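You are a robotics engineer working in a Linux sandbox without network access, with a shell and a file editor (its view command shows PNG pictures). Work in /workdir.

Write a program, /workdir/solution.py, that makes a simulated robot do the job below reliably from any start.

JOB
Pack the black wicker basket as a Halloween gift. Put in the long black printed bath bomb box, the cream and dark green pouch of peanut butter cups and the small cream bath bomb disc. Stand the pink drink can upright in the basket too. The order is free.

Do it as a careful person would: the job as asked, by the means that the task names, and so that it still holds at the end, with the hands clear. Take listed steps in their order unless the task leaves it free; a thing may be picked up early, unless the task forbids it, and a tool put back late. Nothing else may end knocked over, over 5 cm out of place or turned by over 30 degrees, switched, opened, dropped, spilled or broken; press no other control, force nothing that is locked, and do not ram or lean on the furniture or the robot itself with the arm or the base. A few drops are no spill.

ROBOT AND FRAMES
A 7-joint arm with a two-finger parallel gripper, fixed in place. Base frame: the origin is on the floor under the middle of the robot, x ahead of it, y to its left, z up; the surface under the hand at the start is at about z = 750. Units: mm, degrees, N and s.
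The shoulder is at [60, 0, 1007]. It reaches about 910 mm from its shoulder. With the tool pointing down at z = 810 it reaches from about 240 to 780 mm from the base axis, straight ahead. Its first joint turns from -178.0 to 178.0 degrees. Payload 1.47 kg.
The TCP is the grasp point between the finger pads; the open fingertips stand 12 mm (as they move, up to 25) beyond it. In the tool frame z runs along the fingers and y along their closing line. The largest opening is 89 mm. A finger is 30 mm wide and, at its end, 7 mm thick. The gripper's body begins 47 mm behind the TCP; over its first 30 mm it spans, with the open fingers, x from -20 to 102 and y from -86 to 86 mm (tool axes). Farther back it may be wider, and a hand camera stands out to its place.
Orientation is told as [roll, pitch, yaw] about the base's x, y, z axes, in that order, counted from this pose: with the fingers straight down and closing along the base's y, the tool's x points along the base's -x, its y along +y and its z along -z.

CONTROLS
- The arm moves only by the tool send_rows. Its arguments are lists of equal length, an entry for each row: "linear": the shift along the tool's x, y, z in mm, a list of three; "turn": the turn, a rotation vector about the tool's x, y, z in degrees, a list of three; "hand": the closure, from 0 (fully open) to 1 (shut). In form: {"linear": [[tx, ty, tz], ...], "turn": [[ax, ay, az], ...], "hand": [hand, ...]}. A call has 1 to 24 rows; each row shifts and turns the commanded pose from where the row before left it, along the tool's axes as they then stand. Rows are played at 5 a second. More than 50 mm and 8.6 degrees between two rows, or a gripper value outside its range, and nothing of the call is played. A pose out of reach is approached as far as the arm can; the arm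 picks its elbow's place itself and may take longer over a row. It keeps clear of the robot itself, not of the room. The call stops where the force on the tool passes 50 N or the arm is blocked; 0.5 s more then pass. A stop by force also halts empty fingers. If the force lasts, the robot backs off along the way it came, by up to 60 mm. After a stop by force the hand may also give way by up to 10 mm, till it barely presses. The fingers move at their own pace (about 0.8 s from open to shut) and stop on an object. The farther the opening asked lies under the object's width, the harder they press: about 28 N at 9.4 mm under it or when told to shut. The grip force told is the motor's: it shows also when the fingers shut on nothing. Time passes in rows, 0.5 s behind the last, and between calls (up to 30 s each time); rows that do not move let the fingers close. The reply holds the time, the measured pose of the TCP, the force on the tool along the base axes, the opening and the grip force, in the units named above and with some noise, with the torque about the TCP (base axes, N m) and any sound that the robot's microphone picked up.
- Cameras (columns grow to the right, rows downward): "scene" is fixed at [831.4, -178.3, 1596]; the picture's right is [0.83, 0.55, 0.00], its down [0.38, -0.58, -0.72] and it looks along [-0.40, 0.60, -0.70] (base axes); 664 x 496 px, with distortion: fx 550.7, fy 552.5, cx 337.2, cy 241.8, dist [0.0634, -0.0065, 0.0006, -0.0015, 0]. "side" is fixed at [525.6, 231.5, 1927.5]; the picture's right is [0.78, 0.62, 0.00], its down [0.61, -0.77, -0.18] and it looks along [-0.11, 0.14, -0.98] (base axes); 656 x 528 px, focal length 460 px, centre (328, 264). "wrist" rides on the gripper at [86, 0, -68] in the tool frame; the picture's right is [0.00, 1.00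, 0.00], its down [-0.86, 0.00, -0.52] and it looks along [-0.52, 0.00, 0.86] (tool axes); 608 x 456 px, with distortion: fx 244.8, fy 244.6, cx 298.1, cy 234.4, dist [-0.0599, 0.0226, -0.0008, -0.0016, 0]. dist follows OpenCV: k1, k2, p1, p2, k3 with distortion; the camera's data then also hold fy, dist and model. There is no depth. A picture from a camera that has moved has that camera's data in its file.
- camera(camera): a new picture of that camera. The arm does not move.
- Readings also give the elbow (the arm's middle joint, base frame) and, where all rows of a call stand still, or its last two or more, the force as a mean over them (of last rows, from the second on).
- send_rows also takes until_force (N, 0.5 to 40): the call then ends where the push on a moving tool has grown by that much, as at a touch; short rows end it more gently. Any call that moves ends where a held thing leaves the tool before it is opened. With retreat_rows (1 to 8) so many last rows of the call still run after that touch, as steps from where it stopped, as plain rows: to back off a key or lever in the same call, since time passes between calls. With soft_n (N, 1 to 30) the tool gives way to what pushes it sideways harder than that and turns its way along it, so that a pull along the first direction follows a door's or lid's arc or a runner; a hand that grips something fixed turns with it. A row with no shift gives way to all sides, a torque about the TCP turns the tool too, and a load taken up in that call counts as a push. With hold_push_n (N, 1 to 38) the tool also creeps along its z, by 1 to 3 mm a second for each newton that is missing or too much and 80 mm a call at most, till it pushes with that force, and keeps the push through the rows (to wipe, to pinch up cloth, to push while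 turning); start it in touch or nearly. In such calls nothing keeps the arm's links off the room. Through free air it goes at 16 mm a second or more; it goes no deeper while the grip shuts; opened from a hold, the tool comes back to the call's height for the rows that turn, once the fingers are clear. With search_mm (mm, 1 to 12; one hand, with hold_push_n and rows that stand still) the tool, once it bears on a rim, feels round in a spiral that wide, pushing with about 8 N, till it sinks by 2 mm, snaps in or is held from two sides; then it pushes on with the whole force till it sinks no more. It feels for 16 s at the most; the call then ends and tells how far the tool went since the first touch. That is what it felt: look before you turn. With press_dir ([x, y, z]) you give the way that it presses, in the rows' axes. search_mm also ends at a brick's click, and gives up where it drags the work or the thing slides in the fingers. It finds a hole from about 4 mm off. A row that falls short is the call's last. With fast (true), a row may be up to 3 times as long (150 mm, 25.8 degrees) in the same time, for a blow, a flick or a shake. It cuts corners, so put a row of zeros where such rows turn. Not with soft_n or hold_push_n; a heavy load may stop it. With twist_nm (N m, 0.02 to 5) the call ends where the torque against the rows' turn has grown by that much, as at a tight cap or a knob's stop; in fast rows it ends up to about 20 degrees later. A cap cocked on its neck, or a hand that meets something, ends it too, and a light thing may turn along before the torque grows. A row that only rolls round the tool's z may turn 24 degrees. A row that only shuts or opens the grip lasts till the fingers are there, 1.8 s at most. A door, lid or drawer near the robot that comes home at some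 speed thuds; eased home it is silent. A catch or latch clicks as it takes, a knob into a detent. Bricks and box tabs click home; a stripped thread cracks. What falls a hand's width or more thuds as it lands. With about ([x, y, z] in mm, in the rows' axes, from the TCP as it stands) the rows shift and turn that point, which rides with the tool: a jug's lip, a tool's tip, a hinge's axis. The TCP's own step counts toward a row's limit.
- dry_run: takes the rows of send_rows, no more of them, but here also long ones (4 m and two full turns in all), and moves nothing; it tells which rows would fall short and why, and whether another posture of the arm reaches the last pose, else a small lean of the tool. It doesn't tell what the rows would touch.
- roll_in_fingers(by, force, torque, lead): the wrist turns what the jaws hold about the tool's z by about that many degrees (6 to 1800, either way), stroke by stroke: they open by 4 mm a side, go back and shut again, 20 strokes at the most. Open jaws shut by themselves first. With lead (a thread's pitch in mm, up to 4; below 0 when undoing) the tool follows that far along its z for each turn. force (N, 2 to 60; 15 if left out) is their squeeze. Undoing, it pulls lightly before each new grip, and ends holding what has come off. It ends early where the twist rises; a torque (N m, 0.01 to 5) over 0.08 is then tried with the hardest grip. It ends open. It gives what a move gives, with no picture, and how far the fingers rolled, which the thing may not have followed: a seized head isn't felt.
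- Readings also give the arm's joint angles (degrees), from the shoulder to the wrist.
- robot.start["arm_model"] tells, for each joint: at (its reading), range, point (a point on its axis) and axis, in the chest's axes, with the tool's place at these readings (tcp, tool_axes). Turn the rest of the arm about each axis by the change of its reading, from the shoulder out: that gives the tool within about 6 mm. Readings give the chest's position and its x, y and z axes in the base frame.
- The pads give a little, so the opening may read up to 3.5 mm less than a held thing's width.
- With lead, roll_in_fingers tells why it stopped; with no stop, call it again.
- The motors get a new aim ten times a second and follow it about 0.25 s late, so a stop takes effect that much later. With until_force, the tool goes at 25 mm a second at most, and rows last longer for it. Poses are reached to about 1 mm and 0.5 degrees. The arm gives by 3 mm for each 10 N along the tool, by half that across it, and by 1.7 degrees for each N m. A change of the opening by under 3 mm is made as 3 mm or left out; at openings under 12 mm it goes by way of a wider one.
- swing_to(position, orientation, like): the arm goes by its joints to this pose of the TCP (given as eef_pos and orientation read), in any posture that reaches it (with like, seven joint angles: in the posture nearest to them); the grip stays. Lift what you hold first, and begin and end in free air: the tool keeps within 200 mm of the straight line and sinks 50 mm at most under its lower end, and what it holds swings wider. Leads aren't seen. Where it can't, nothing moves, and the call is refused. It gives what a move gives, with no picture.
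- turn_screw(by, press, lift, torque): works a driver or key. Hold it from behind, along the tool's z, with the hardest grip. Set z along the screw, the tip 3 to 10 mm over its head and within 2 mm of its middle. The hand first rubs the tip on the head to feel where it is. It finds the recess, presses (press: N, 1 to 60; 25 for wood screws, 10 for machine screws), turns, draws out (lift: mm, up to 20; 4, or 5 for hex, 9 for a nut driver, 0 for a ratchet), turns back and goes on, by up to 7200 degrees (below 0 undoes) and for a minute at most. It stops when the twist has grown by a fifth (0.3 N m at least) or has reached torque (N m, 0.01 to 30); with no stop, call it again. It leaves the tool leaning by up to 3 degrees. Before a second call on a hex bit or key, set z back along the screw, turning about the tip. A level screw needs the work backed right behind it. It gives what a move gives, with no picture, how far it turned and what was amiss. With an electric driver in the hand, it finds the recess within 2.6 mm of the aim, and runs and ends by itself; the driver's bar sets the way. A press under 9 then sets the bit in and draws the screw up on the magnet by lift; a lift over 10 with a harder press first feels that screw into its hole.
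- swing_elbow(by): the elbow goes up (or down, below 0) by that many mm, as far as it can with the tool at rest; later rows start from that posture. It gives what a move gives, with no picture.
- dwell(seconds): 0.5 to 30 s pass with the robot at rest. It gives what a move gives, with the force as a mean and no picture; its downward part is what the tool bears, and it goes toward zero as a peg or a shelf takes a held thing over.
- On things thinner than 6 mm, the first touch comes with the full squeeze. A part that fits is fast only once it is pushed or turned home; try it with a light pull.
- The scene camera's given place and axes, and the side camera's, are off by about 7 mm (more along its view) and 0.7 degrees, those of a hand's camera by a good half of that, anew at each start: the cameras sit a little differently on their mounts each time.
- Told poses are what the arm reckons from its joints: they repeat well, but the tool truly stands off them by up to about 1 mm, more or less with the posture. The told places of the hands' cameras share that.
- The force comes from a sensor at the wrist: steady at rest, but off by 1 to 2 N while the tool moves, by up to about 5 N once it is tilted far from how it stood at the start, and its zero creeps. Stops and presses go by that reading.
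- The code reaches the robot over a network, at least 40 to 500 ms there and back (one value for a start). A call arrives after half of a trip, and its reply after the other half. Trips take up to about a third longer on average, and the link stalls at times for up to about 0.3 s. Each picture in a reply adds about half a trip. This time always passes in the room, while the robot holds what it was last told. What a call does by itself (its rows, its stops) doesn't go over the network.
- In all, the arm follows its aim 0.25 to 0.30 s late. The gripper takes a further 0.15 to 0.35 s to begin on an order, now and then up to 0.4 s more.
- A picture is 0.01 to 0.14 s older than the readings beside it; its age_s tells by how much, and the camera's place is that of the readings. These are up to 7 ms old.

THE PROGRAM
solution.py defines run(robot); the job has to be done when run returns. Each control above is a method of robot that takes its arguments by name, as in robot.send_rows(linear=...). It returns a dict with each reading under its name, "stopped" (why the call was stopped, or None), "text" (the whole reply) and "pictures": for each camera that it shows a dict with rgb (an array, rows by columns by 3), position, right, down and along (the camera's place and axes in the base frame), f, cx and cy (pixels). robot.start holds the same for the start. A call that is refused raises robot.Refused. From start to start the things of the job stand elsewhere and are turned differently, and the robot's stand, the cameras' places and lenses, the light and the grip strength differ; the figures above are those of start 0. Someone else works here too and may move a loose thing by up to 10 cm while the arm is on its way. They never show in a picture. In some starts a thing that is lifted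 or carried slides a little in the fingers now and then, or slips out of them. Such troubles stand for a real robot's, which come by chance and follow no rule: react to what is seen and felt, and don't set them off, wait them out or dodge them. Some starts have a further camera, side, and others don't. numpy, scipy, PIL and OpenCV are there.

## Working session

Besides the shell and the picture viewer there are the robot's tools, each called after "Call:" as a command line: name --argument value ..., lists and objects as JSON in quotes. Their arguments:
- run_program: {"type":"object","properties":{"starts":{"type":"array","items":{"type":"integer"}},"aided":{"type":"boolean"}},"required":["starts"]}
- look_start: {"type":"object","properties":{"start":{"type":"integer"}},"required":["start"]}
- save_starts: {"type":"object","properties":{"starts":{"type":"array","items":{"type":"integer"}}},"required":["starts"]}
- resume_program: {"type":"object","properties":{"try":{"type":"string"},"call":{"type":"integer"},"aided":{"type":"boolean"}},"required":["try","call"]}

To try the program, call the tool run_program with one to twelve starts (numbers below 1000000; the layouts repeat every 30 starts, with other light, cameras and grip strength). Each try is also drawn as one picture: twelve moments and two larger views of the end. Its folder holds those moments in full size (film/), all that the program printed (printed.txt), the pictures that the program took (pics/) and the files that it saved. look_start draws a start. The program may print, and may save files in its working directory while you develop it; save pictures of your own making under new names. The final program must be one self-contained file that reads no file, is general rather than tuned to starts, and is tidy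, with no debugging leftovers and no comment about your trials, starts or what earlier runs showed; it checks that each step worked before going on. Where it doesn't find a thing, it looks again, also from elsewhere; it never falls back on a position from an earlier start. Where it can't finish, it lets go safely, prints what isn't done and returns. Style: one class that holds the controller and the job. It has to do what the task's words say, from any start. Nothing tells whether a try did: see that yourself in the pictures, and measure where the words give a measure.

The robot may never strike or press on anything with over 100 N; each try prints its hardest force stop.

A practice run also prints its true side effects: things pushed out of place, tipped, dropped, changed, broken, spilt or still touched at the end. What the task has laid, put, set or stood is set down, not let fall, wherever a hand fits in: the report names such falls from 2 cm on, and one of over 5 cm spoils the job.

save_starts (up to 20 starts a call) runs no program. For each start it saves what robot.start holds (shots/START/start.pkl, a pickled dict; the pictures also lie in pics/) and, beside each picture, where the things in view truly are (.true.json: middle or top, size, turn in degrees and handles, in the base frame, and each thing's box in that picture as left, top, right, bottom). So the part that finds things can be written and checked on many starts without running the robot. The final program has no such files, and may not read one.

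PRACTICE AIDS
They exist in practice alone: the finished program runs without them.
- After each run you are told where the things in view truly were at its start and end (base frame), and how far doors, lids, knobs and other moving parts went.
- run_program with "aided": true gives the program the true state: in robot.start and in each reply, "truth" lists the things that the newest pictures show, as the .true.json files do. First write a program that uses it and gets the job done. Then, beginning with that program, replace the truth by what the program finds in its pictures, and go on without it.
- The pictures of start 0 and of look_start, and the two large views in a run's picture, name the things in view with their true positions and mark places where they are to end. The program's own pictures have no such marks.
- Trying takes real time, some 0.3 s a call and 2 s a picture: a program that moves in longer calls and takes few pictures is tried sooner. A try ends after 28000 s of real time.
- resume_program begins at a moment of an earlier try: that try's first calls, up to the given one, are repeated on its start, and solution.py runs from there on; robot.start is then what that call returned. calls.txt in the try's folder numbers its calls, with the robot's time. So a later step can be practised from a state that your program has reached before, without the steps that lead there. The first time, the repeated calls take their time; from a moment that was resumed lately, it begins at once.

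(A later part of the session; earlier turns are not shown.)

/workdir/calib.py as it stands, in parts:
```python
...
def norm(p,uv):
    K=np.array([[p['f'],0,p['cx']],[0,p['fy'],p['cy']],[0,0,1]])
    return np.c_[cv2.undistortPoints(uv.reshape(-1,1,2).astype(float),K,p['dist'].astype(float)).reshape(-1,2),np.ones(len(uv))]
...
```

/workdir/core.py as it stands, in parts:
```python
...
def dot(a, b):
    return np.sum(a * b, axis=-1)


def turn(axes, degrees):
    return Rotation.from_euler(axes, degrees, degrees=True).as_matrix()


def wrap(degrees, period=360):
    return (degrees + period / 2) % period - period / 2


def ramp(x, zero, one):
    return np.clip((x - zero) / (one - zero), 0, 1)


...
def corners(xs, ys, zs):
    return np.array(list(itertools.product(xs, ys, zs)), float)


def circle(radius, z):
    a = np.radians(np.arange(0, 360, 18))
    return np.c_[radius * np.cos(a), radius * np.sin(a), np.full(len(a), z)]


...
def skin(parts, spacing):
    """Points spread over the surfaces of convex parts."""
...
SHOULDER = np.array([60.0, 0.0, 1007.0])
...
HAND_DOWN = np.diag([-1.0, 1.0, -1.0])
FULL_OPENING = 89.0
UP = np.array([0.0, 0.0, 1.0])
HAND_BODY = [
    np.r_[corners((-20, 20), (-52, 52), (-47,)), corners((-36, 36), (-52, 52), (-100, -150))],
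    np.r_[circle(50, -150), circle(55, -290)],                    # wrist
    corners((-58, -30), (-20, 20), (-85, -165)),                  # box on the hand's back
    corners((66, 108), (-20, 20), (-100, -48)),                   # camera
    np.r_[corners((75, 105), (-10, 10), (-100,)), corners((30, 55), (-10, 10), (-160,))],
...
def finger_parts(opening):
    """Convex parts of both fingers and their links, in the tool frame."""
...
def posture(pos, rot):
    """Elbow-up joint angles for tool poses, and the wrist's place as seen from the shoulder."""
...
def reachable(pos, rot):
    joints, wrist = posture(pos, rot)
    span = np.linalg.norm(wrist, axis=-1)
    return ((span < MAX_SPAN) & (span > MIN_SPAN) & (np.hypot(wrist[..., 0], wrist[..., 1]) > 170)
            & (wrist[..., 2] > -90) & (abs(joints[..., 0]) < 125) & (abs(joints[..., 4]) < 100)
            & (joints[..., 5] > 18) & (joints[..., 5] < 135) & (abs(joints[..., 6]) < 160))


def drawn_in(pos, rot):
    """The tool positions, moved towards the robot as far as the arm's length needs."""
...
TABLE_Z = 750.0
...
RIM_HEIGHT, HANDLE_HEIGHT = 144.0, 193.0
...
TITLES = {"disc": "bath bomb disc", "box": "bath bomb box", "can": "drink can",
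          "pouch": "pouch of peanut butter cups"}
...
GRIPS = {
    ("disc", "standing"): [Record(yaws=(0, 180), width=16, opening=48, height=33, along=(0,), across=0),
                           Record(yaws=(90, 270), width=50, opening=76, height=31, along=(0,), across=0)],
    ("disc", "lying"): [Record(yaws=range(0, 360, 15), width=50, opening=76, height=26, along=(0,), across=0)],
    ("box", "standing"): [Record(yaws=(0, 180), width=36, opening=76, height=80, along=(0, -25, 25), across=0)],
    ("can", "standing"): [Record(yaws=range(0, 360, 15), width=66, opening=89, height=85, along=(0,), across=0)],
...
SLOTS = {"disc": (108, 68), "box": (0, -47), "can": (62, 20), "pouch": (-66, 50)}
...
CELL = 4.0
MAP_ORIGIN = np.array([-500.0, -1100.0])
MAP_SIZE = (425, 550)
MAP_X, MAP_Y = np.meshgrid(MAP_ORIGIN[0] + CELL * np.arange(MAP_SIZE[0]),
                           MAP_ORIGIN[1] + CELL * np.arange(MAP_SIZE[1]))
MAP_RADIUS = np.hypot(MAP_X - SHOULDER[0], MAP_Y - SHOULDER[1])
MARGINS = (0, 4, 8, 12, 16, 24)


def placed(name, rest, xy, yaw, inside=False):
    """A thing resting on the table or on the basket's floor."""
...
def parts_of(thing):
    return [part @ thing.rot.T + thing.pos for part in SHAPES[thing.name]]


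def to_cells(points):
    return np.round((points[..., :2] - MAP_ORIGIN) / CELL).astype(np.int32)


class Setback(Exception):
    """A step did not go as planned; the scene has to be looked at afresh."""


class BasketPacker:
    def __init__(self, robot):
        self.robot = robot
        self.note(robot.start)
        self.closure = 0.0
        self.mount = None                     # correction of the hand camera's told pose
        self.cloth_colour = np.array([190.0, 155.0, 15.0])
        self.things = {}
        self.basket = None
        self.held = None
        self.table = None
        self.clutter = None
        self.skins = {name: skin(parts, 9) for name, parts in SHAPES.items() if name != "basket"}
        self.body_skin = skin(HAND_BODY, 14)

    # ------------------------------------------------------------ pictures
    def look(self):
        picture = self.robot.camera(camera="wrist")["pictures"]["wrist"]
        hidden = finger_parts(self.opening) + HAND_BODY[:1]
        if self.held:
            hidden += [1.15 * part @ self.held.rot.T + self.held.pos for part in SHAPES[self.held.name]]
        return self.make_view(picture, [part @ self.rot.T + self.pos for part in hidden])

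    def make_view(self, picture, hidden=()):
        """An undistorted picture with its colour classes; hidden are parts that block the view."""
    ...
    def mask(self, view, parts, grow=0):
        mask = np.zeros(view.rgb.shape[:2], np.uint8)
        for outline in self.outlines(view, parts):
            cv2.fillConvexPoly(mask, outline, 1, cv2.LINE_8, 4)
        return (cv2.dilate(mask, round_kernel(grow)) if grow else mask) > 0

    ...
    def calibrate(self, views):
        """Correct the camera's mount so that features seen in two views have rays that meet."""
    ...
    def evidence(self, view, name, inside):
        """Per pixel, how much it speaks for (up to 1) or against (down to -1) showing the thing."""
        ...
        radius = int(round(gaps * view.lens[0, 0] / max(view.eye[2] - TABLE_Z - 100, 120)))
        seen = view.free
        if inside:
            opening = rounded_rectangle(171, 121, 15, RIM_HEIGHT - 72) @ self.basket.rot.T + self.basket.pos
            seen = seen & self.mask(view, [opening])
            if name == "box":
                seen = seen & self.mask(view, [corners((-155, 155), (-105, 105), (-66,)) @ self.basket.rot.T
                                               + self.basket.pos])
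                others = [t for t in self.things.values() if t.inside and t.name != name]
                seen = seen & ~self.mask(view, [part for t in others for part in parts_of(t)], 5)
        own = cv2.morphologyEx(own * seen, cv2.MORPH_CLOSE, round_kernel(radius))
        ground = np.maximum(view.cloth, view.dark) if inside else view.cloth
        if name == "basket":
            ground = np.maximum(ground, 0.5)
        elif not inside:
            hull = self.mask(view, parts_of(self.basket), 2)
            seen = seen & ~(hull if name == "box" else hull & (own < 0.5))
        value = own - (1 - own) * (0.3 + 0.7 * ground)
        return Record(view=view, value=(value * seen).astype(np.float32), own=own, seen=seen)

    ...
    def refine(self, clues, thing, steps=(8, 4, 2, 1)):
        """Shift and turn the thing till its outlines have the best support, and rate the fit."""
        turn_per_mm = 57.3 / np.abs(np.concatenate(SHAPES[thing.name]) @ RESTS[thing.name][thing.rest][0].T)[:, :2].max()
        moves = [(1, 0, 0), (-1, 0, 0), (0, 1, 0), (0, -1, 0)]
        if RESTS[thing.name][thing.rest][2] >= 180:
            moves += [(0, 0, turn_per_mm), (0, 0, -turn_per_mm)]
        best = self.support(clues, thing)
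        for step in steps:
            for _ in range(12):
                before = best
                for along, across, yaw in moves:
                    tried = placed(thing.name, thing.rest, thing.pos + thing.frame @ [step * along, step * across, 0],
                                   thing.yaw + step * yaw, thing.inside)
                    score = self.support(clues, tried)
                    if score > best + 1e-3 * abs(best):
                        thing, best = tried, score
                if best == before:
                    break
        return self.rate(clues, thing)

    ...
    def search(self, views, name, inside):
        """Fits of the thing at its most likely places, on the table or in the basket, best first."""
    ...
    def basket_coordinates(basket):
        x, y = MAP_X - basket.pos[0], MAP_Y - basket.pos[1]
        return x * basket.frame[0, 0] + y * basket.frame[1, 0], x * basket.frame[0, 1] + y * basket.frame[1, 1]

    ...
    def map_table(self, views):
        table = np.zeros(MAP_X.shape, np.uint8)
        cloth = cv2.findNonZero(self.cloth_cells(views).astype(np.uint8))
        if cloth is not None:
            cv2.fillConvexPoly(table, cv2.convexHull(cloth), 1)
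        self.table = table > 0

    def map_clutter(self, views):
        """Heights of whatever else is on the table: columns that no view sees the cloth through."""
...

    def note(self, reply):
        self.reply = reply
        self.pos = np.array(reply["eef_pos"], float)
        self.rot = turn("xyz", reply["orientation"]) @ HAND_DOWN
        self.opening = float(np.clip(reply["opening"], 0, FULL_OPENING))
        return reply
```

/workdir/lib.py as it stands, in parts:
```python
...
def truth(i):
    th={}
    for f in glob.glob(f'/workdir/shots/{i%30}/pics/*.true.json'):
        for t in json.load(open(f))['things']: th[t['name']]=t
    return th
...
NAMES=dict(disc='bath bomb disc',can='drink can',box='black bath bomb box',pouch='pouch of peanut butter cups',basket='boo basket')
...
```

View /workdir/v/a.png

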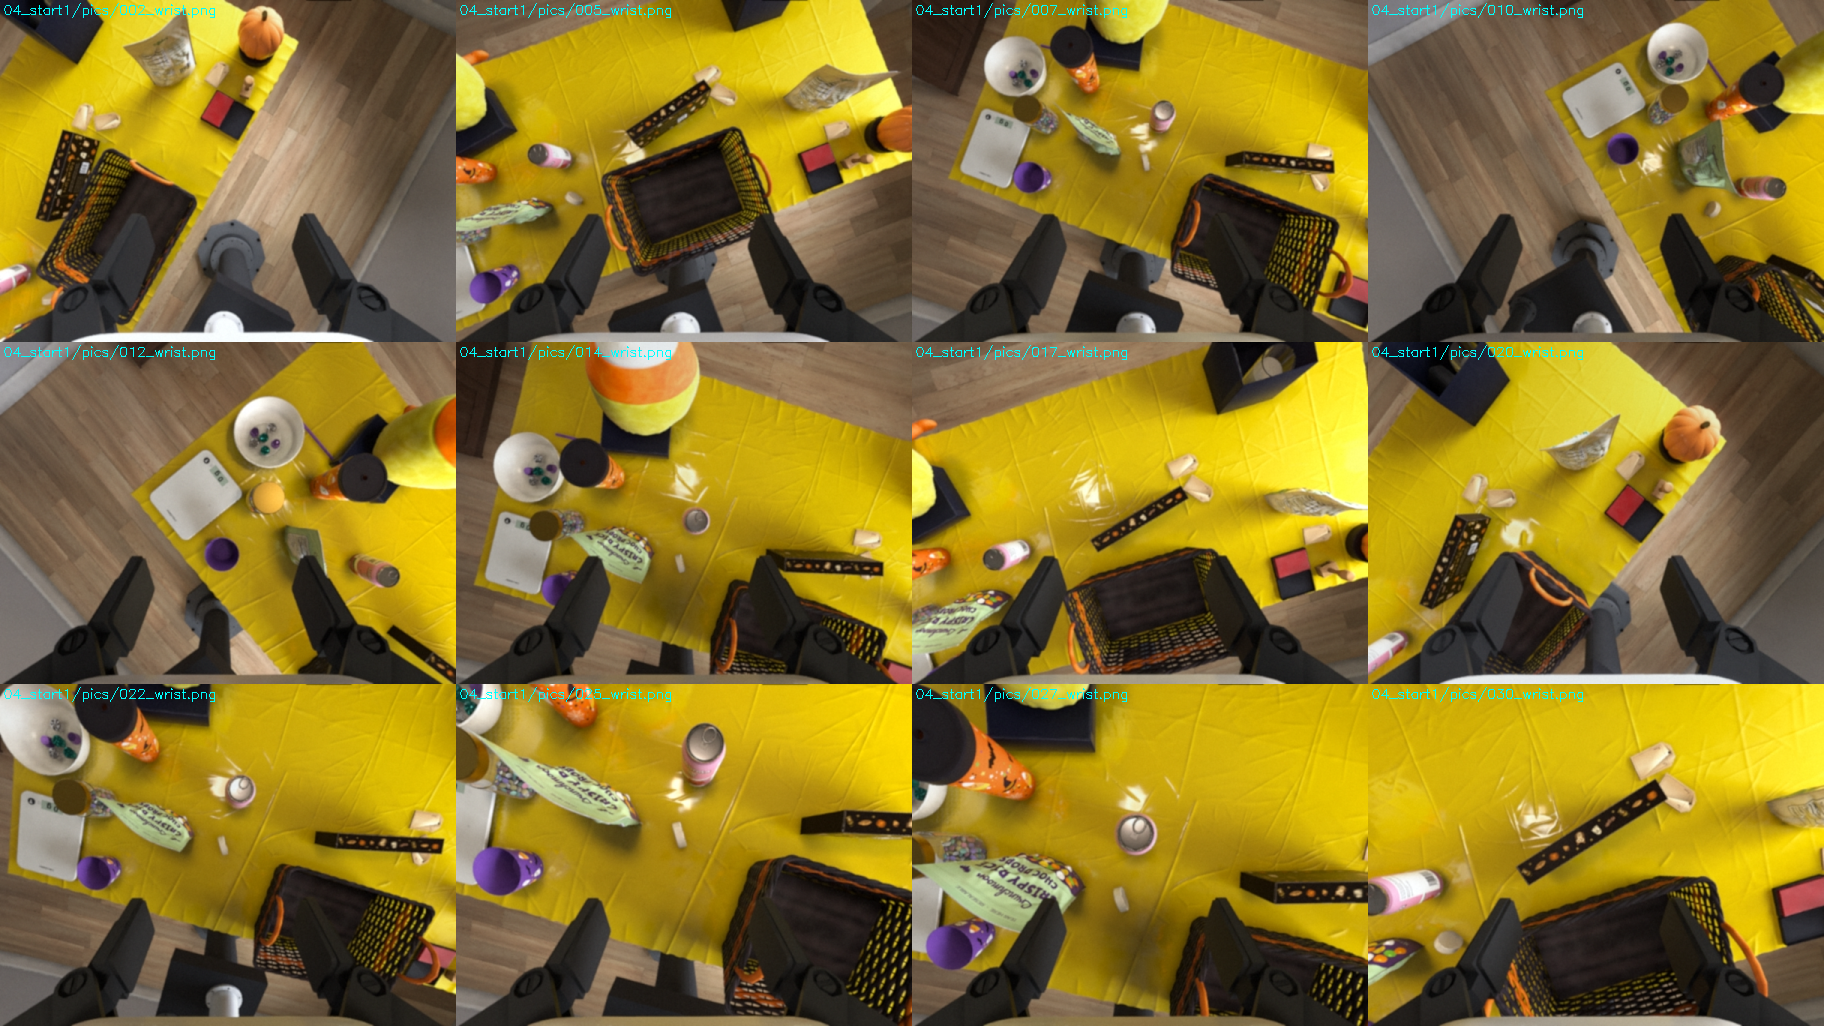

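```bash
cd /workdir && python3 - <<'E'
from lib import *
from core import *
class F: pass
for i in range(0,40):
    s=pickle.load(open(f'shots/{i}/start.pkl','rb')); r=F(); r.start=s; b=BasketPacker(r)
    V=[b.make_view(p) for p in s['pictures'].values()]
    def az(V):
        b.map_table(V); m=b.table&(MAP_RADIUS<850)
        if not m.any(): return np.nan,np.nan
        a=np.degrees(np.arctan2(MAP_Y[m],MAP_X[m]-60)); k=np.where(b.table,MAP_RADIUS,1e9).argmin()
        return np.mean(np.percentile(a,[1,99])),np.degrees(np.arctan2(MAP_Y.flat[k],MAP_X.flat[k]-60))
    names=list(s['pictures'])
    T=truth(i); A=[np.degrees(np.arctan2(T[NAMES[n]]['centre'][1],T[NAMES[n]]['centre'][0]-60)) for n in NAMES]
    print(i,T['boo basket']['yaw']%180-90,'hand %.0f'%np.degrees(np.arctan2(b.pos[1],b.pos[0]-60)),b.pos,s['joint angles'][6],'all %.0f %.0f'%az(V),'noside %.0f %.0f'%az([v for n,v in zip(names,V) if n!='side']),'things %.0f %.0f'%(min(A),max(A)))
E
```

```text
0 45.0 hand 47 [ 362.1  323.  1172. ] -133.1 all 47 45 noside 45 45 things 17 84
1 0.0 hand -31 [ 460.  -239.3 1174.4] 148.8 all -5 0 noside -14 0 things -49 17
2 45.0 hand 87 [  81.5  383.  1209.5] -93.3 all 46 45 noside 51 45 things 11 77
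3 0.0 hand 45 [ 305.9  243.3 1262.9] -135.5 all 4 0 noside 4 0 things -31 61
4 45.0 hand 55 [ 277.2  305.2 1223.2] -125.6 all 43 45 noside 40 44 things 11 76
5 45.0 hand 6 [ 388.5   31.8 1199.4] -139.4 all 44 45 noside 43 45 things 12 86
6 45.0 hand 65 [ 212.1  328.9 1225.6] -115.3 all 43 44 noside 42 44 things 3 79
7 45.0 hand 43 [ 365.6  283.7 1193.9] -137.1 all 41 39 noside 37 39 things 5 87
8 0.0 hand -36 [ 336.5 -199.9 1262.2] 144.4 all -1 0 noside -7 0 things -51 46
9 -45.0 hand -51 [ 317.  -319.8 1194. ] 129.1 all -44 -46 noside -43 -46 things -79 3
10 0.0 hand -43 [ 368.6 -286.  1193.3] 139.1 all -3 0 noside -4 0 things -45 55
11 -45.0 hand -35 [ 353.5 -201.8 1260.4] 145.9 all -45 -45 noside -43 -46 things -87 6
12 45.0 hand 57 [ 251.7  298.9 1230.1] -122.8 all 42 45 noside 39 45 things 10 65
13 0.0 hand 12 [ 376.8   67.8 1230.2] -141.4 all 2 0 noside 3 0 things -31 47
14 45.0 hand 30 [ 353.1  169.9 1242.3] -139.5 all 42 45 noside 36 45 things 7 79
15 -45.0 hand -45 [ 338.1 -275.7 1218. ] 137.3 all -46 -46 noside -45 -46 things -85 1
16 45.0 hand 38 [ 409.7  270.2 1177.1] -142.4 all 45 45 noside 41 44 things 11 97
17 45.0 hand 97 [  11.1  391.6 1228.6] -83.1 all 45 44 noside 52 44 things 6 91
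18 45.0 hand 37 [ 391.3  246.9 1214.1] -143.4 all 44 44 noside 43 44 things 9 67
19 0.0 hand -11 [ 419.   -71.7 1168.3] 135.6 all 2 0 noside -2 0 things -34 50
20 45.0 hand -14 [ 314.1  -63.3 1179.6] 124.2 all 42 44 noside 37 42 things 4 75
21 -45.0 hand -33 [ 353.3 -188.7 1171.9] 146.2 all -47 -45 noside -48 -45 things -79 -16
22 0.0 hand -13 [ 384.6  -75.5 1161.3] 137.0 all -0 0 noside 2 0 things -44 38
23 45.0 hand 30 [ 352.4  170.7 1240.8] -139.2 all 45 44 noside 41 44 things 5 87
24 45.0 hand 19 [ 376.8  106.4 1157.9] -133.4 all 45 45 noside 38 45 things 4 86
25 45.0 hand 3 [ 364.8   15.2 1254. ] -140.1 all 46 44 noside 43 44 things 15 73
26 45.0 hand 31 [ 471.   251.5 1159.6] -147.7 all 46 44 noside 46 44 things 6 81
27 0.0 hand -36 [ 389.1 -238.8 1188.1] 143.6 all 0 0 noside -9 0 things -30 42
28 45.0 hand 17 [ 379.2   97.7 1155.5] -144.6 all 47 44 noside 47 45 things 17 83
29 0.0 hand 43 [ 380.   294.  1190.5] -137.4 all 2 0 noside 3 0 things -42 53
30 45.0 hand 87 [  81.7  454.9 1189.9] -92.8 all 45 45 noside 45 45 things 17 84
31 0.0 hand -27 [ 419.8 -180.6 1196.8] 150.2 all -5 0 noside -9 0 things -49 17
32 45.0 hand 48 [ 342.   314.7 1156.6] -132.0 all 45 45 noside 46 45 things 11 77
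33 0.0 hand 17 [ 348.7   88.1 1176.2] -138.2 all 2 -10 noside 1 -10 things -31 61
34 45.0 hand 78 [ 149.9  437.9 1166.8] -101.6 all 41 44 noside 41 44 things 11 76
35 45.0 hand 75 [ 171.2  405.6 1176.5] -105.6 all 45 45 noside 44 44 things 12 86
36 45.0 hand 3 [ 388.1   19.8 1200.8] -146.8 all 43 45 noside 33 45 things 3 79
37 45.0 hand -7 [ 389.4  -43.3 1254.3] 137.2 all 43 44 noside 38 44 things 5 87
38 0.0 hand 45 [ 359.   296.2 1161.7] -135.4 all -0 0 noside 2 0 things -51 46
39 -45.0 hand -0 [ 391.7   -0.8 1238.8] 138.7 all -44 -46 noside -42 -44 things -79 3
```

```bash
cd /workdir && cut -c1-330 runs/006_start20/log.txt; cat runs/006_start20/printed.txt | head -20; head -20 runs/006_start20/calls.txt | cut -c1-200
```

```text
pouch of peanut butter cups 27 0
pre t 6.7 tcp [ 812.1   33.4 1011. ] open 88.9 gf 0.1 F [-0.2, 0.0, 0.2] j [-2. 43.  0. 56. 18. 59. 48.] | [845.0, 55.0, 847.0] yaw -56.0 tilt 0 [750.0, 945.0] {} inhand [  0.  39. 164.]
at t 12.5 tcp [852.9  60.8 912.2] open 88.9 gf 0.1 F [-0.3, 0.1, 0.1] j [ 0. 59.  1. 44. 17. 54. 49.] | [845.0, 55.0, 847.0] yaw -56.0 tilt 0 [750.0, 945.0] {} inhand [ 1. 39. 54.]
shut t 18.6 tcp [853.   61.1 911.9] open 1.5 gf 13.9 F [-0.2, 0.0, 0.5] j [ 1. 59.  1. 45. 17. 54. 50.] | [854.0, 61.0, 844.0] yaw None tilt None None {'corners': [[887.0, -10.0, 751.0], [916.0, 8.0, 914.0], [816.0, 134.0, 900.0], [801.0, 117.0, 751.0]], 'top_z': 938.0} inhand [ 1. 30. 61.]
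shut t 18.6 tcp [853.   61.1 911.9] open 1.5 gf 13.9 F [-0.2, 0.0, 0.5] j [ 1. 59.  1. 45. 17. 54. 50.] | [854.0, 61.0, 844.0] yaw None tilt None None {'corners': [[887.0, -10.0, 751.0], [916.0, 8.0, 914.0], [816.0, 134.0, 900.0], [801.0, 117.0, 751.0]], 'top_z': 938.0} inhand [ 1. 30. 61.]
lift t 20.5 tcp [843.4  59.7 941.6] open 1.5 gf 14.1 F [-0.1, 0.0, -1.7] j [ 1. 54.  0. 48. 17. 56. 50.] | [849.0, 69.0, 864.0] yaw None tilt None None {'corners': [[785.0, 117.0, 959.0], [887.0, -11.0, 949.0], [903.0, 4.0, 914.0], [801.0, 138.0, 772.0]], 'top_z': 961.0} inhand [-5. 26. 74.]
straight t 23.3 tcp [745.3  51.9 962.2] open 1.5 gf 13.8 F [0.2, 0.2, -2.7] j [ 7. 54. -7. 38.  6. 89. 58.] | [742.0, 58.0, 878.0] yaw None tilt None None {'corners': [[794.0, -16.0, 967.0], [798.0, -10.0, 941.0], [695.0, 129.0, 787.0], [690.0, 106.0, 799.0]], 'top_z': 981.0} inhand [-7. -1. 84.]
STOP t: 26.6
eef_pos: [746.0, 52.5, 918.0]
orientation: [-0.1, 0.0, 124.2]
force: [0.0, 0.4, 0.4]
ft_torque: [0.01, -0.01, 0.0]
opening: 1.5
grasp_force: 14.0
joint angles: [7.6, 51.1, -7.0, 49.5, 5.6, 79.6, 58.0]
elbow: [319.1, 28.1, 1150.1]
joints allow a turn about the tool's z of: [120.0, -250.0]
chest position: [0.1, -0.0, 1007.0]
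chest axes: [[1.0, 0.0, 0.0], [0.0, 1.0, 0.0], [0.0, 0.0, 1.0]]
stopped in row 2: the force on the tool changed by as much as was asked; the commanded pose now lies on the row's line, as far along as the tool got
down t 26.6 tcp [746.   52.5 918. ] open 1.5 gf 14.0 F [0.0, 0.4, 0.4] j [ 8. 51. -7. 50.  6. 80. 58.] | [741.0, 59.0, 844.0] yaw None tilt None None {'corners': [[796.0, -11.0, 931.0], [800.0, -7.0, 905.0], [693.0, 128.0, 752.0], [689.0, 105.0, 765.0]], 'top_z': 946.0} inhand [-8.  1. 74.]
t: 26.6
eef_pos: [746.0, 52.5, 918.0]
orientation: [-0.1, 0.0, 124.2]
force: [0.0, 0.4, 0.4]
ft_torque: [0.01, -0.01, 0.0]
opening: 1.5
grasp_force: 14.0
joint angles: [7.6, 51.1, -7.0, 49.5, 5.6, 79.6, 58.0]
elbow: [319.1, 28.1, 1150.1]
joints allow a turn about the tool's z of: [120.0, -250.0]
chest position: [0.1, -0.0, 1007.0]
chest axes: [[1.0, 0.0, 0.0], [0.0, 1.0, 0.0], [0.0, 0.0, 1.0]]
stopped in row 2: the force on the tool changed by as much as was asked; the commanded pose now lies on the row's line, as far along as the tool got
open t 28.1 tcp [746.2  52.5 917.2] open 62.3 gf 0.1 F [-0.3, 0.0, -0.1] j [ 8. 51. -7. 50.  6. 79. 58.] | [736.0, 63.0, 845.0] yaw None tilt None None {'corners': [[778.0, -9.0, 936.0], [791.0, -1.0, 913.0], [691.0, 130.0, 902.0], [678.0, 121.0, 939.0]], 'top_z': 941.0} inhand [-14.   3.  72.]
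away t 30.4 tcp [744.9  52.9 975.7] open 62.3 gf 0.1 F [-0.1, 0.0, 0.2] j [ 6. 56. -7. 31.  6. 93. 59.] | [737.0, 64.0, 845.0] yaw None tilt None None {'corners': [[779.0, -4.0, 872.0], [793.0, 2.0, 913.0], [691.0, 132.0, 916.0], [682.0, 125.0, 941.0]], 'top_z': 942.0} inhand [-14.   1. 131.]
black bath bomb box -24 0
pre t 37.8 tcp [687.1 421.8 931.2] open 88.9 gf 0.1 F [-0.6, -0.1, 0.4] j [ 34.  44.   2.  66. -12.  47. -65.] | [730.0, 435.0, 804.0] yaw 107.0 tilt 0 [750.0, 857.0] {} inhand [  0. -11. 134.]
at t 43.5 tcp [729.2 435.3 830.7] open 88.9 gf 0.0 F [-0.4, 0.0, 0.5] j [ 34.  64.   2.  48. -12.  45. -66.] | [730.0, 435.0, 804.0] yaw 107.0 tilt 0 [750.0, 857.0] {} inhand [ -0. -10.  25.]
shut t 45.6 tcp [729.5 435.3 830. ] open 35.7 gf 16.8 F [-0.6, -0.2, -0.2] j [ 34.  64.   2.  48. -12.  45. -66.] | [741.0, 438.0, 807.0] yaw 107.0 tilt 24 [750.0, 863.0] {} inhand [-1.  1. 26.]
shut t 45.6 tcp [729.5 435.3 830. ] open 35.7 gf 16.8 F [-0.6, -0.2, -0.2] j [ 34.  64.   2.  48. -12.  45. -66.] | [741.0, 438.0, 806.0] yaw 107.0 tilt 25 [750.0, 863.0] {} inhand [-1.  1. 27.]
lift t 47.4 tcp [721.3 429.4 858.5] open 35.3 gf 27.7 F [-0.5, 0.0, -0.3] j [ 33.  58.   2.  54. -12.  45. -66.] | [733.0, 432.0, 836.0] yaw 107.0 tilt 25 [780.0, 893.0] {} inhand [-1.  2. 25.]
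straight t 49.7 tcp [649.3 382.7 881.4] open 35.3 gf 28.1 F [0.3, 0.4, -1.0] j [ 30.  58.   7.  44.  -6.  78. -72.] | [650.0, 382.0, 855.0] yaw 107.0 tilt 1 [800.0, 910.0] {} inhand [-1.  0. 26.]
STOP t: 53.3
eef_pos: [649.7, 382.8, 830.2]
orientation: [-0.1, -0.1, -73.1]
force: [-0.1, -0.1, 0.4]
ft_torque: [-0.02, 0.05, 0.01]
opening: 35.3
grasp_force: 28.2
joint angles: [29.7, 59.2, 7.2, 49.5, -6.6, 71.8, -71.5]
elbow: [299.2, 143.9, 1111.9]
joints allow a turn about the tool's z of: [260.0, -110.0]
chest position: [0.1, -0.0, 1007.0]
chest axes: [[1.0, 0.0, 0.0], [0.0, 1.0, 0.0], [0.0, 0.0, 1.0]]
stopped in row 2: the force on the tool changed by as much as was asked; the commanded pose now lies on the row's line, as far along as the tool got
down t 53.3 tcp [649.7 382.8 830.2] open 35.3 gf 28.2 F [-0.1, -0.1, 0.4] j [ 30.  59.   7.  50.  -7.  72. -72.] | [650.0, 382.0, 804.0] yaw 107.0 tilt 0 [750.0, 858.0] {} inhand [-1.  0. 26.]
t: 53.3
eef_pos: [649.7, 382.8, 830.2]
orientation: [-0.1, -0.1, -73.1]
force: [-0.1, -0.1, 0.4]
ft_torque: [-0.02, 0.05, 0.01]
opening: 35.3
grasp_force: 28.2
joint angles: [29.7, 59.2, 7.2, 49.5, -6.6, 71.8, -71.5]
elbow: [299.2, 143.9, 1111.9]
joints allow a turn about the tool's z of: [260.0, -110.0]
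chest position: [0.1, -0.0, 1007.0]
chest axes: [[1.0, 0.0, 0.0], [0.0, 1.0, 0.0], [0.0, 0.0, 1.0]]
stopped in row 2: the force on the tool changed by as much as was asked; the commanded pose now lies on the row's line, as far along as the tool got
open t 54.6 tcp [649.7 382.8 830.1] open 62.3 gf 0.1 F [-0.2, 0.0, -0.1] j [ 30.  59.   7.  50.  -7.  72. -72.] | [650.0, 382.0, 804.0] yaw 107.0 tilt 0 [750.0, 857.0] {} inhand [-1.  0. 26.]
away t 56.5 tcp [649.1 382.  930.7] open 62.3 gf 0.0 F [-0.3, 0.1, -0.1] j [ 32.  62.   6.  28.  -6.  90. -73.] | [650.0, 382.0, 804.0] yaw 107.0 tilt 0 [750.0, 857.0] {} inhand [ -0.   0. 127.]
1 1.1 s send_rows
2 4.4 s swing_to
3 6.7 s send_rows
4 6.8 s camera
5 7.1 s camera
6 12.5 s send_rows
7 12.6 s camera
8 12.8 s camera
9 18.6 s send_rows
10 18.8 s camera
11 19.0 s camera
12 20.5 s send_rows
13 20.7 s camera
14 20.9 s camera
15 23.3 s send_rows
16 23.4 s camera
17 23.7 s camera
18 26.6 s send_rows
19 28.1 s send_rows
20 28.3 s camera
```

```bash
cd /workdir && cp core.py core_v0.py && python3 - <<'E'
s=open('core.py').read()
s=s.replace('''                    cv2.fillConvexPoly(cover, outline, 1, cv2.LINE_8, 4, ) if False else \\
                        cv2.fillConvexPoly(cover, (outline - 16 * np.array([left, top])).astype(np.int32), 255, cv2.LINE_AA, 4)
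''','''                    cv2.fillConvexPoly(cover, outline - 16 * np.int32([left, top]), 255, cv2.LINE_AA, 4)
''')
s=s.replace('''MARGINS = (0, 4, 8, 12, 16, 24)
''','''LEVEL, LEVELS = 6.0, 70       # the room above the table is mapped in layers
TRAVEL_Z = 1130.0             # the empty hand swings at this height or above
CARRY_GAP = 35.0              # room kept under a carried thing, which may hang lower than planned
''')
s=s.replace("if score > best + 1e-3 * abs(best):","if score > best + 0.05:")
s=s.replace("return Record(view=view, value=(value * seen).astype(np.float32), own=own, seen=seen)",
"return Record(view=view, value=cv2.GaussianBlur((value * seen).astype(np.float32), (0, 0), 1.5),\n                      own=own, seen=seen)")
s=s.replace('''                others = [t for t in self.things.values() if t.inside and t.name != name]
                seen = seen & ~self.mask(view, [part for t in others for part in parts_of(t)], 5)
''','''            others = [t for t in self.things.values() if t.inside and t.name != name]
            seen = seen & ~self.mask(view, [part for t in others for part in parts_of(t)], 4)
''')
s=s.replace('''class Setback(Exception):''','''def bearing(point):
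    return np.degrees(np.arctan2(point[1] - SHOULDER[1], point[0] - SHOULDER[0]))


def viewpoint(azimuth, radius, z, tilt):
    """A tool pose over the table from which the hand's camera looks about straight down."""
    pos = SHOULDER * [1, 1, 0] + turn("z", azimuth) @ [radius, 0, z]
    return pos, turn("z", azimuth) @ turn("y", -tilt) @ turn("z", 180) @ HAND_DOWN


def upward(pos, rot, z):
    """The path straight up to height z, as far as the arm's length lets it be straight."""
    rises = np.linspace(0, max(z - pos[2], 0), 2 + int(max(z - pos[2], 0) / 25))
    rots = np.tile(rot, (len(rises), 1, 1))
    return drawn_in(pos + np.outer(rises, UP), rots), rots


def across(start, goal, long_way):
    """The path between two tool poses, round the robot; the hand spins the short or the long way."""
    change = goal[1] @ start[1].T
    x, y, z, w = Rotation.from_matrix(change).as_quat()
    spin = wrap(2 * np.degrees(np.arctan2(z, w)))
    tip = Rotation.from_matrix(turn("z", -spin) @ change).as_rotvec()
    spin -= 360 * np.sign(spin) * long_way
    t = np.linspace(0, 1, 2 + int(max(np.linalg.norm(goal[0] - start[0]) / 25, abs(spin) / 6,
                                      np.degrees(np.linalg.norm(tip)) / 3)))
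    rots = turn("z", spin * t[:, None]) @ Rotation.from_rotvec(np.outer(t, tip)).as_matrix() @ start[1]
    ends = [[bearing(p), np.hypot(*(p - SHOULDER)[:2]), p[2]] for p in (start[0], goal[0])]
    azimuth, radius, z = np.linspace(*ends, len(t)).T
    pos = np.c_[radius * np.cos(np.radians(azimuth)), radius * np.sin(np.radians(azimuth)), z] + SHOULDER * [1, 1, 0]
    return drawn_in(pos, rots), rots


def joined(*paths):
    return tuple(np.concatenate(halves) for halves in zip(*paths))


def backward(path):
    return path[0][::-1], path[1][::-1]


def swept(points, path):
    """Points of the tool frame at each pose of the path."""
    return points @ path[1].transpose(0, 2, 1) + path[0][:, None]


def squeeze(room, wanted):
    """The cost of having less room than wanted."""
    return np.where(room < 1, np.inf, 150 * np.maximum(1 - room / wanted, 0) ** 2)


class Setback(Exception):''')
i=s.index("    def note(self, reply):")
s=s[:i]+'''    def find(self, views, name, inside):
        fits = [fit for fit in self.search(views, name, inside) if self.convincing(fit)]
        return fits[0] if fits else None

    @staticmethod
    def convincing(fit):
        if fit.name == "can" and not 0.05 < fit.pink < 0.55:
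            return False
        if fit.name == "pouch" and fit.green > 0.3:
            return False
        return fit.quality > 0.3

    def refit(self, views, thing):
        """The thing's pose in new pictures, or None if it is no longer about where it was."""
        fit = self.refine([self.evidence(view, thing.name, thing.inside) for view in views], thing, (4, 2, 1))
        return fit

    def survey(self, offset):
        """Look over the whole table, and find the basket, the things and the clutter."""
        edge = np.where(self.table, MAP_RADIUS, np.inf).argmin()
        middle = bearing((MAP_X.flat[edge], MAP_Y.flat[edge]) if self.table.any() else self.pos) + offset
        views = []
        for azimuth, *place in [(a, 450, 1230, 33) for a in (-60, -20, 20, 60)] + [(a, 660, 1190, 28) for a in (51, 17, -17, -51)]:
            self.swing(*viewpoint(middle + azimuth, *place))
            views.append(self.look())
        if self.mount is None:
            self.calibrate(views)
        self.map_table(views)
        basket = self.find(views, "basket", False)
        if basket is None:
            raise Setback("the basket was not found")
        self.set_basket(basket)
        for name in ("box", "pouch", "can", "disc"):
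            known = self.things.pop(name, None)
            if known and known.inside:
                self.things[name] = known
                continue
            fit = self.find(views, name, False)
            if fit:
                self.things[name] = fit
        self.map_clutter(views)

    def set_basket(self, fit):
        """Take the basket's new pose, with its y axis away from the robot; its contents go along."""
        old = self.basket
        flip = 180 if dot(fit.frame[:, 1], fit.pos - SHOULDER if old is None else old.frame[:, 1]) < 0 else 0
        self.basket = new = placed("basket", "standing", fit.pos, fit.yaw + flip)
        for name, thing in self.things.items():
            if thing.inside:
                xy = new.pos + new.frame @ old.frame.T @ (thing.pos - old.pos)
                self.things[name] = placed(name, thing.rest, xy, thing.yaw + new.yaw - old.yaw, True)

    # ------------------------------------------------------------ planning

    def map_room(self, without):
        """For each layer, how far each cell is from whatever reaches up into that layer."""
        heights = self.clutter.copy()
        u, v = np.abs(self.basket_coordinates(self.basket))
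        wall = np.maximum.reduce([u - 158, v - 108, (u + v - 256) * 0.7])
        walled = (u < 187) & (v < 137) & (wall > -2)
        heights[(u < 187) & (v < 137)] = 0
        heights[walled] = TABLE_Z + RIM_HEIGHT * ramp(wall[walled], -4, 11)
        heights[(abs(u - 180) < 11) & (v < 62)] = TABLE_Z + HANDLE_HEIGHT
        for name, thing in self.things.items():
            if name != without:
                points = self.skins[name] @ thing.rot.T + thing.pos
                tops = np.zeros(heights.shape, np.float32)
                np.maximum.at(tops, tuple(to_cells(points).T[::-1]), points[:, 2])
                heights = np.maximum(heights, cv2.morphologyEx(tops, cv2.MORPH_CLOSE, np.ones((5, 5))))
        layers = [cv2.distanceTransform(np.uint8(heights < TABLE_Z + LEVEL * (k - 1)), cv2.DIST_L2, 5)
                  for k in range(LEVELS)]
        self.room_map = np.uint8(np.clip(CELL * (np.array(layers) - 0.5), 0, 99))

    def room_cells(self, points):
        """The points' places in the flattened room map."""
        cells = to_cells(points).clip(60, np.array(MAP_SIZE) - 61)
        layer = ((points[..., 2] - TABLE_Z) / LEVEL).astype(np.int32).clip(1, LEVELS - 1)
        return (layer * MAP_SIZE[1] + cells[..., 1]) * MAP_SIZE[0] + cells[..., 0]

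    def room(self, points):
        """The least sideways distance from the points to an obstacle."""
        return float(self.room_map.ravel()[self.room_cells(points)].min())

    def hand_skin(self, opening):
        if opening not in self.hand_skins:
            self.hand_skins[opening] = np.r_[skin(HAND_BODY, 16), skin(finger_parts(opening), 9)]
        return self.hand_skins[opening]

    def arm_room(self, path, opening):
        """The room for the hand, the wrist and the forearm's underside along a path."""
        wrist = posture(*path)[1]
        forearm = np.concatenate([(SHOULDER + wrist * [share, share, 1])[:, None] + circle(45, -45 + 100 * (1 - share))
                                  for share in (1, 0.85, 0.7)], axis=1)
        return min(self.room(swept(self.hand_skin(opening), path)), self.room(forearm))

    def grips(self, thing):
        """The reachable grips on the thing that leave room for the open hand, cheapest first."""
        top = np.concatenate(parts_of(thing))[:, 2].max() - thing.ground
        leans = range(-39, 40, 3) if thing.name in ("box", "pouch") else (0,)
        found = []
        for kind in GRIPS[thing.name, thing.rest]:
            for tilt in range(-40, 41, 5):
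                tilted = turn("y", tilt) @ HAND_DOWN
                height = max(kind.height, top + 7 - (np.concatenate(HAND_BODY) @ tilted[2]).min(),
                             3 - (np.concatenate(finger_parts(kind.width)) @ tilted[2]).min())
                if height > kind.height + 12:
                    continue
                yaw, lean, along = corners(kind.yaws, leans, kind.along).T
                level = thing.frame @ turn("z", yaw[:, None]) @ tilted
                rot = thing.frame @ turn("xz", np.c_[lean, yaw]) @ tilted
                grasp = np.outer(along, [1, 0, 0]) + [0, 0, thing.ground + height - thing.pos[2]]
                pos = thing.pos + (grasp + [0, kind.across, 0]) @ thing.frame.T
                usable = reachable(pos, rot) & reachable(pos - 50 * rot[..., 2], rot) & reachable(pos + 15 * UP, rot)
                cost = (0.5 * abs(tilt) + 2 * abs(lean) + 15 * (lean != 0) + 0.6 * abs(along) + height - kind.height
                        + 0.1 * abs(posture(pos, rot)[0][:, 6]))
                for k in np.flatnonzero(usable):
                    hold = Record(name=thing.name, width=kind.width, rot=level[k].T @ thing.rot,
                                  pos=-level[k].T @ thing.frame @ grasp[k], lean=rot[k].T @ level[k])
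                    found.append(Record(cost=cost[k], pos=pos[k], rot=rot[k], opening=kind.opening, hold=hold,
                                        tilt=tilt, lean=lean[k]))
        return sorted(found, key=lambda grip: grip.cost)

    @staticmethod
    def approach(pos, rot):
        """The path from the travelling height to a grip; its last five poses run along the fingers."""
        rots = np.tile(rot, (5, 1, 1))
        last = drawn_in(pos - np.outer([100, 75, 50, 25, 0], rot[:, 2]), rots), rots
        return joined(backward(upward(last[0][0], rot, TRAVEL_Z)), last)

    def places(self, hold):
        """For each turn of the held thing, the best spot in the basket, cheapest first."""
        name, basket = hold.name, self.basket
        u, v = self.basket_coordinates(basket)
        spots = np.flatnonzero((abs(u) < 150) & (abs(v) < 100) & (MAP_RADIUS < 900))
        off_slot = np.hypot(u.flat[spots] - SLOTS[name][0], v.flat[spots] - SLOTS[name][1])
        home = to_cells(basket.pos)
        shifts = spots - (home[1] * MAP_SIZE[0] + home[0])
        rooms, found = self.room_map.ravel(), []
        for yaw in range(0, 360, 15 if name in ("disc", "can") else 90):
            target = placed(name, "standing", MAP_ORIGIN + CELL * home, basket.yaw + yaw, True)
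            rot = target.rot @ hold.rot.T
            pos = target.pos - rot @ hold.pos
            tool = pos + np.c_[MAP_X.flat[spots] - target.pos[0], MAP_Y.flat[spots] - target.pos[1], 0 * spots]
            cost, kept = 0.3 * off_slot, np.arange(len(spots))
            for points in (self.skins[name] @ target.rot.T + target.pos, self.hand_skin(self.release_opening(hold)) @ rot.T + pos):
                cells = np.unique(self.room_cells(points[points[:, 2] < TABLE_Z + 230]))
                if len(cells):
                    cost[kept] += squeeze(rooms[shifts[kept, None] + cells].min(axis=1), 16)
                kept = kept[np.argsort(cost[kept])[:400]]
            rots = np.tile(rot, (len(kept), 1, 1))
            usable = reachable(tool[kept], rots) & np.isfinite(cost[kept])
            if usable.any():
                k = kept[usable][0]
                found.append(Record(cost=cost[k] + 0.1 * abs(posture(tool[k], rot)[0][6]), pos=tool[k], rot=rot,
                                    thing=placed(name, "standing", tool[k] + rot @ hold.pos, target.yaw, True)))
        return sorted(found, key=lambda place: place.cost)

    @staticmethod
    def release_opening(hold):
        return min(max(hold.width + 16, 36), FULL_OPENING)

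    def carry(self, pos, rot, hold, place):
        """The cheapest way up, across and down from a tool pose to a place; None if there is none."""
        load = self.skins[hold.name] @ hold.rot.T + hold.pos
        best = None
        for z in max(pos[2], place.pos[2] + 45) + np.arange(0, 290, 20):
            if best and best.cost < 0.1 * (z - place.pos[2]):
                break
            up, down = upward(pos, rot, z), backward(upward(place.pos, place.rot, z))
            for long_way in (False, True):
                over = across((up[0][-1], rot), (down[0][0], place.rot), long_way)
                whole = joined(up, over, down)
                joints = posture(*whole)[0]
                if not reachable(*whole).all() or np.abs(np.diff(joints, axis=0)).max() > 40:
                    continue
                lifting = swept(np.r_[load, load @ hold.lean.T], (up[0][2:], up[1][2:])) if len(up[0]) > 2 else None
                cost = (0.1 * (z - place.pos[2]) + squeeze(self.room(swept(load, over) - CARRY_GAP * UP), 30)
                        + squeeze(self.room(swept(load, down)), 12)
                        + (squeeze(self.room(lifting) + 2, 14) if lifting is not None else 0))
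                if np.isfinite(cost):
                    cost += squeeze(self.arm_room(whole, hold.width), 12)
                if cost < (best.cost if best else np.inf):
                    best = Record(cost=cost, path=joined(up, over), down=down, place=place)
        return best

    def plan_carry(self, pos, rot, hold, places, limit=np.inf):
        best = None
        for place in places:
            if place.cost >= limit:
                break
            carry = self.carry(pos, rot, hold, place)
            if carry and place.cost + carry.cost < limit:
                best, limit = carry, place.cost + carry.cost
                best.cost = limit
        return best

    def plan(self, thing):
        """The cheapest grip on the thing with which it can also be carried and set down."""
        self.map_room(thing.name)
        best, limit, places = None, np.inf, {}
        for grip in self.grips(thing):
            if grip.cost >= limit:
                break
            cost = grip.cost + squeeze(self.arm_room(self.approach(grip.pos, grip.rot), grip.opening), 24)
            if cost >= limit:
                continue
            kind = (grip.hold.width, *np.round(grip.hold.pos), *np.round(grip.hold.rot[:, 2], 2))
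            if kind not in places:
                places[kind] = grip.hold, self.places(grip.hold)
            carry = self.plan_carry(grip.pos, grip.rot, *places[kind], limit - cost)
            if carry:
                best, limit = grip, cost + carry.cost
                best.total, best.carry = limit, carry
        return best

    # ------------------------------------------------------------ moving

    def note(self, reply):
        self.reply = reply
        self.pos = np.array(reply["eef_pos"], float)
        self.rot = turn("xyz", reply["orientation"]) @ HAND_DOWN
        self.opening = float(np.clip(reply["opening"], 0, FULL_OPENING))
        return reply

    def follow(self, path, step=40, **guard):
        """Move through the path's poses; returns why the move was stopped, or None."""
        rows, pos, rot = [], self.pos, self.rot
        for goal, goal_rot in zip(*path):
            swing = Rotation.from_matrix(rot.T @ goal_rot).as_rotvec(degrees=True)
            count = int(np.ceil(max(np.linalg.norm(goal - pos) / step, np.linalg.norm(swing) / 8) - 1e-6))
            for k in range(count):
                axes = rot @ Rotation.from_rotvec(swing * k / count, degrees=True).as_matrix()
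                rows.append(((axes.T @ (goal - pos) / count).tolist(), (swing / count).tolist()))
            pos, rot = goal, goal_rot
        for first in range(0, len(rows), 24):
            linear, turns = map(list, zip(*rows[first:first + 24]))
            self.note(self.robot.send_rows(linear=linear, turn=turns, hand=[self.closure] * len(linear), **guard))
            if self.reply["stopped"]:
                return self.reply["stopped"]
        if np.linalg.norm(self.pos - pos) > 8:
            raise Setback("the arm fell short of a pose")
        return None

    def travel(self, path, **options):
        """Follow a path on which nothing should be touched or lost."""
        stop = self.follow(path, **options)
        if stop:
            raise Setback(stop)

    def swing(self, pos, rot):
        """Bring the empty hand to a pose high above the table."""
        if self.pos[2] < TRAVEL_Z - 10:
            self.travel(upward(self.pos, self.rot, TRAVEL_Z))
        angles = Rotation.from_matrix(rot @ HAND_DOWN).as_euler("xyz", degrees=True)
        self.note(self.robot.swing_to(position=pos.tolist(), orientation=angles.tolist(),
                                      like=posture(pos, rot)[0].tolist()))
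        if self.reply["stopped"]:
            raise Setback(self.reply["stopped"])

    def open_to(self, opening):
        self.closure = 1 - opening / FULL_OPENING
        self.note(self.robot.send_rows(linear=[[0, 0, 0]], turn=[[0, 0, 0]], hand=[self.closure]))

    def load(self):
        """The downward force on the resting tool."""
        return -self.note(self.robot.dwell(seconds=0.6))["mean force"][2]

    # ------------------------------------------------------------ the job

    def pick_up(self, thing, grip):
        path = self.approach(grip.pos, grip.rot)
        self.swing(path[0][0], grip.rot)
        self.open_to(grip.opening)
        self.travel((path[0][:-4], path[1][:-4]))
        seen = self.refit([self.look()], thing)
        spin = seen.frame @ thing.frame.T
        if np.linalg.norm(seen.pos - thing.pos) > 15 or seen.quality < 0.1:
            raise Setback(f"the {TITLES[thing.name]} has moved")
        path = self.approach(seen.pos + spin @ (grip.pos - thing.pos), spin @ grip.rot)
        self.travel((path[0][-5:], path[1][-5:]), until_force=6)
        self.refit([self.look()], seen)
        self.empty_load = self.load()
        self.open_to(0)
        if abs(self.opening - grip.hold.width) > 7 or self.opening < 0.5:
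            raise Setback(f"the {TITLES[thing.name]} is not in the fingers")
        self.held = grip.hold
        del self.things[thing.name]

    def put_in(self):
        hold = self.held
        carry = self.plan_carry(self.pos, self.rot, hold, self.places(hold))
        if carry is None:
            raise Setback("there is no way into the basket")
        self.travel(carry.path)
        self.load()
        seen = self.refit([self.look()], self.basket)
        place = carry.place
        self.travel((carry.down[0][:-2], carry.down[1][:-2]), until_force=6)
        touch = self.follow(([place.pos - 12 * UP], [place.rot]), step=3, until_force=3)
        self.load()
        self.open_to(self.release_opening(hold))
        self.held = None
        self.things[hold.name] = place.thing
        self.load()
        self.travel(upward(self.pos, self.rot, self.pos[2] + 70), step=15)
        self.load()

    def inspect(self):
        views = []
        for offset in (-12, 12):
            radius = np.hypot(*(self.basket.pos - SHOULDER)[:2])
            self.swing(*viewpoint(bearing(self.basket.pos) + offset, radius - 20, TRAVEL_Z, 31))
            if self.closure:
                self.open_to(FULL_OPENING)
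            views.append(self.look())
        self.set_basket(self.refit(views, self.basket))
        for name, thing in list(self.things.items()):
            if thing.inside:
                self.refit(views, thing)

    def let_go(self):
        self.held = None
        self.open_to(FULL_OPENING)

    def pack(self):
        self.map_table([self.make_view(picture) for picture in self.robot.start["pictures"].values()])
        for attempt in range(4):
            try:
                self.survey((0, 9, -9)[attempt % 3])
                for name in SLOTS:
                    if name not in self.things:
                        raise Setback(f"the {TITLES[name]} was not found")
                    if not self.things[name].inside:
                        grip = self.plan(self.things[name])
                        if grip is None:
                            raise Setback("no grip")
                        self.pick_up(self.things[name], grip)
                        self.put_in()
                        self.inspect()
                return
            except (Setback, self.robot.Refused) as setback:
                print("Looking again:", setback)
                self.let_go()


def run(robot):
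    BasketPacker(robot).pack()
'''
s=s.replace("        self.body_skin = skin(HAND_BODY, 14)\n","        self.hand_skins = {}\n        self.room_map = None\n")
s=s.replace("skin(parts, 9) for name","skin(parts, 10) for name")
open('core.py','w').write(s)
E
cat > t_plan.py <<'E'
import sys,time
from lib import *
from core import *
class Fake: start=None
for i in map(int,sys.argv[1:]) if len(sys.argv)>1 else range(30):
    r=Fake(); r.start=pickle.load(open(f'shots/{i}/start.pkl','rb')); b=BasketPacker(r); T=truth(i)
    b.clutter=np.zeros(MAP_X.shape,np.float32)
    P=lambda n:placed(n,'standing',T[NAMES[n]]['centre'],T[NAMES[n]]['yaw'])
    b.set_basket(P('basket'))
    for n in SLOTS: b.things[n]=P(n)
    out='%2d'%i
    for n in SLOTS:
        t0=time.time(); g=b.plan(b.things[n])
        if g is None: out+=f' | {n} NONE %.0fs'%(time.time()-t0); continue
        p=g.carry.place; uv=b.basket.frame.T@(p.thing.pos-b.basket.pos)
        out+=' | %s c%.0f(g%.0f p%.0f) t%d l%d uv%.0f,%.0f z%.0f %.0fs'%(n,g.total,g.cost,p.cost,g.tilt,g.lean,uv[0],uv[1],g.carry.path[0][-1,2],time.time()-t0)
        b.things[n]=p.thing
    print(out,flush=True)
E
timeout 550 python3 t_plan.py 0 1 2 3 4 5
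```

```text
 0 | disc c50(g3 p23) t0 l0 uv83,23 z1034 52s | box c71(g29 p23) t35 l0 uv-5,-30 z1029 3s | can c181(g29 p96) t35 l0 uv12,60 z1036 4s | pouch c265(g2 p132) t0 l0 uv-81,29 z1179 36s
 1 | disc c50(g7 p24) t0 l0 uv86,23 z972 17s | box c63(g6 p38) t0 l0 uv-2,-37 z1021 7s | can c41(g8 p15) t15 l0 uv26,43 z1026 29s | pouch c354(g97 p128) t5 l-36 uv-82,55 z1179 19s
 2 | disc c140(g9 p22) t0 l0 uv86,31 z1034 3s | box c90(g52 p14) t0 l-15 uv-1,-28 z1081 23s | can c52(g8 p20) t15 l0 uv10,45 z1086 26s | pouch NONE 3s
 3 | disc c48(g2 p21) t0 l0 uv88,21 z1032 32s | box c66(g11 p37) t20 l0 uv0,-39 z1021 3s | can c39(g8 p13) t15 l0 uv32,45 z1026 4s | pouch c142(g4 p76) t0 l0 uv-76,69 z1179 54s
 4 | disc c50(g3 p23) t0 l0 uv86,30 z1034 33s | box c50(g15 p17) t25 l0 uv-1,-30 z1022 3s | can c46(g8 p20) t15 l0 uv10,44 z1026 14s | pouch NONE 2s/workdir/core.py:640: RuntimeWarning: overflow encountered in multiply
  self.room_map = np.uint8(np.clip(CELL * (np.array(layers) - 0.5), 0, 99))
```

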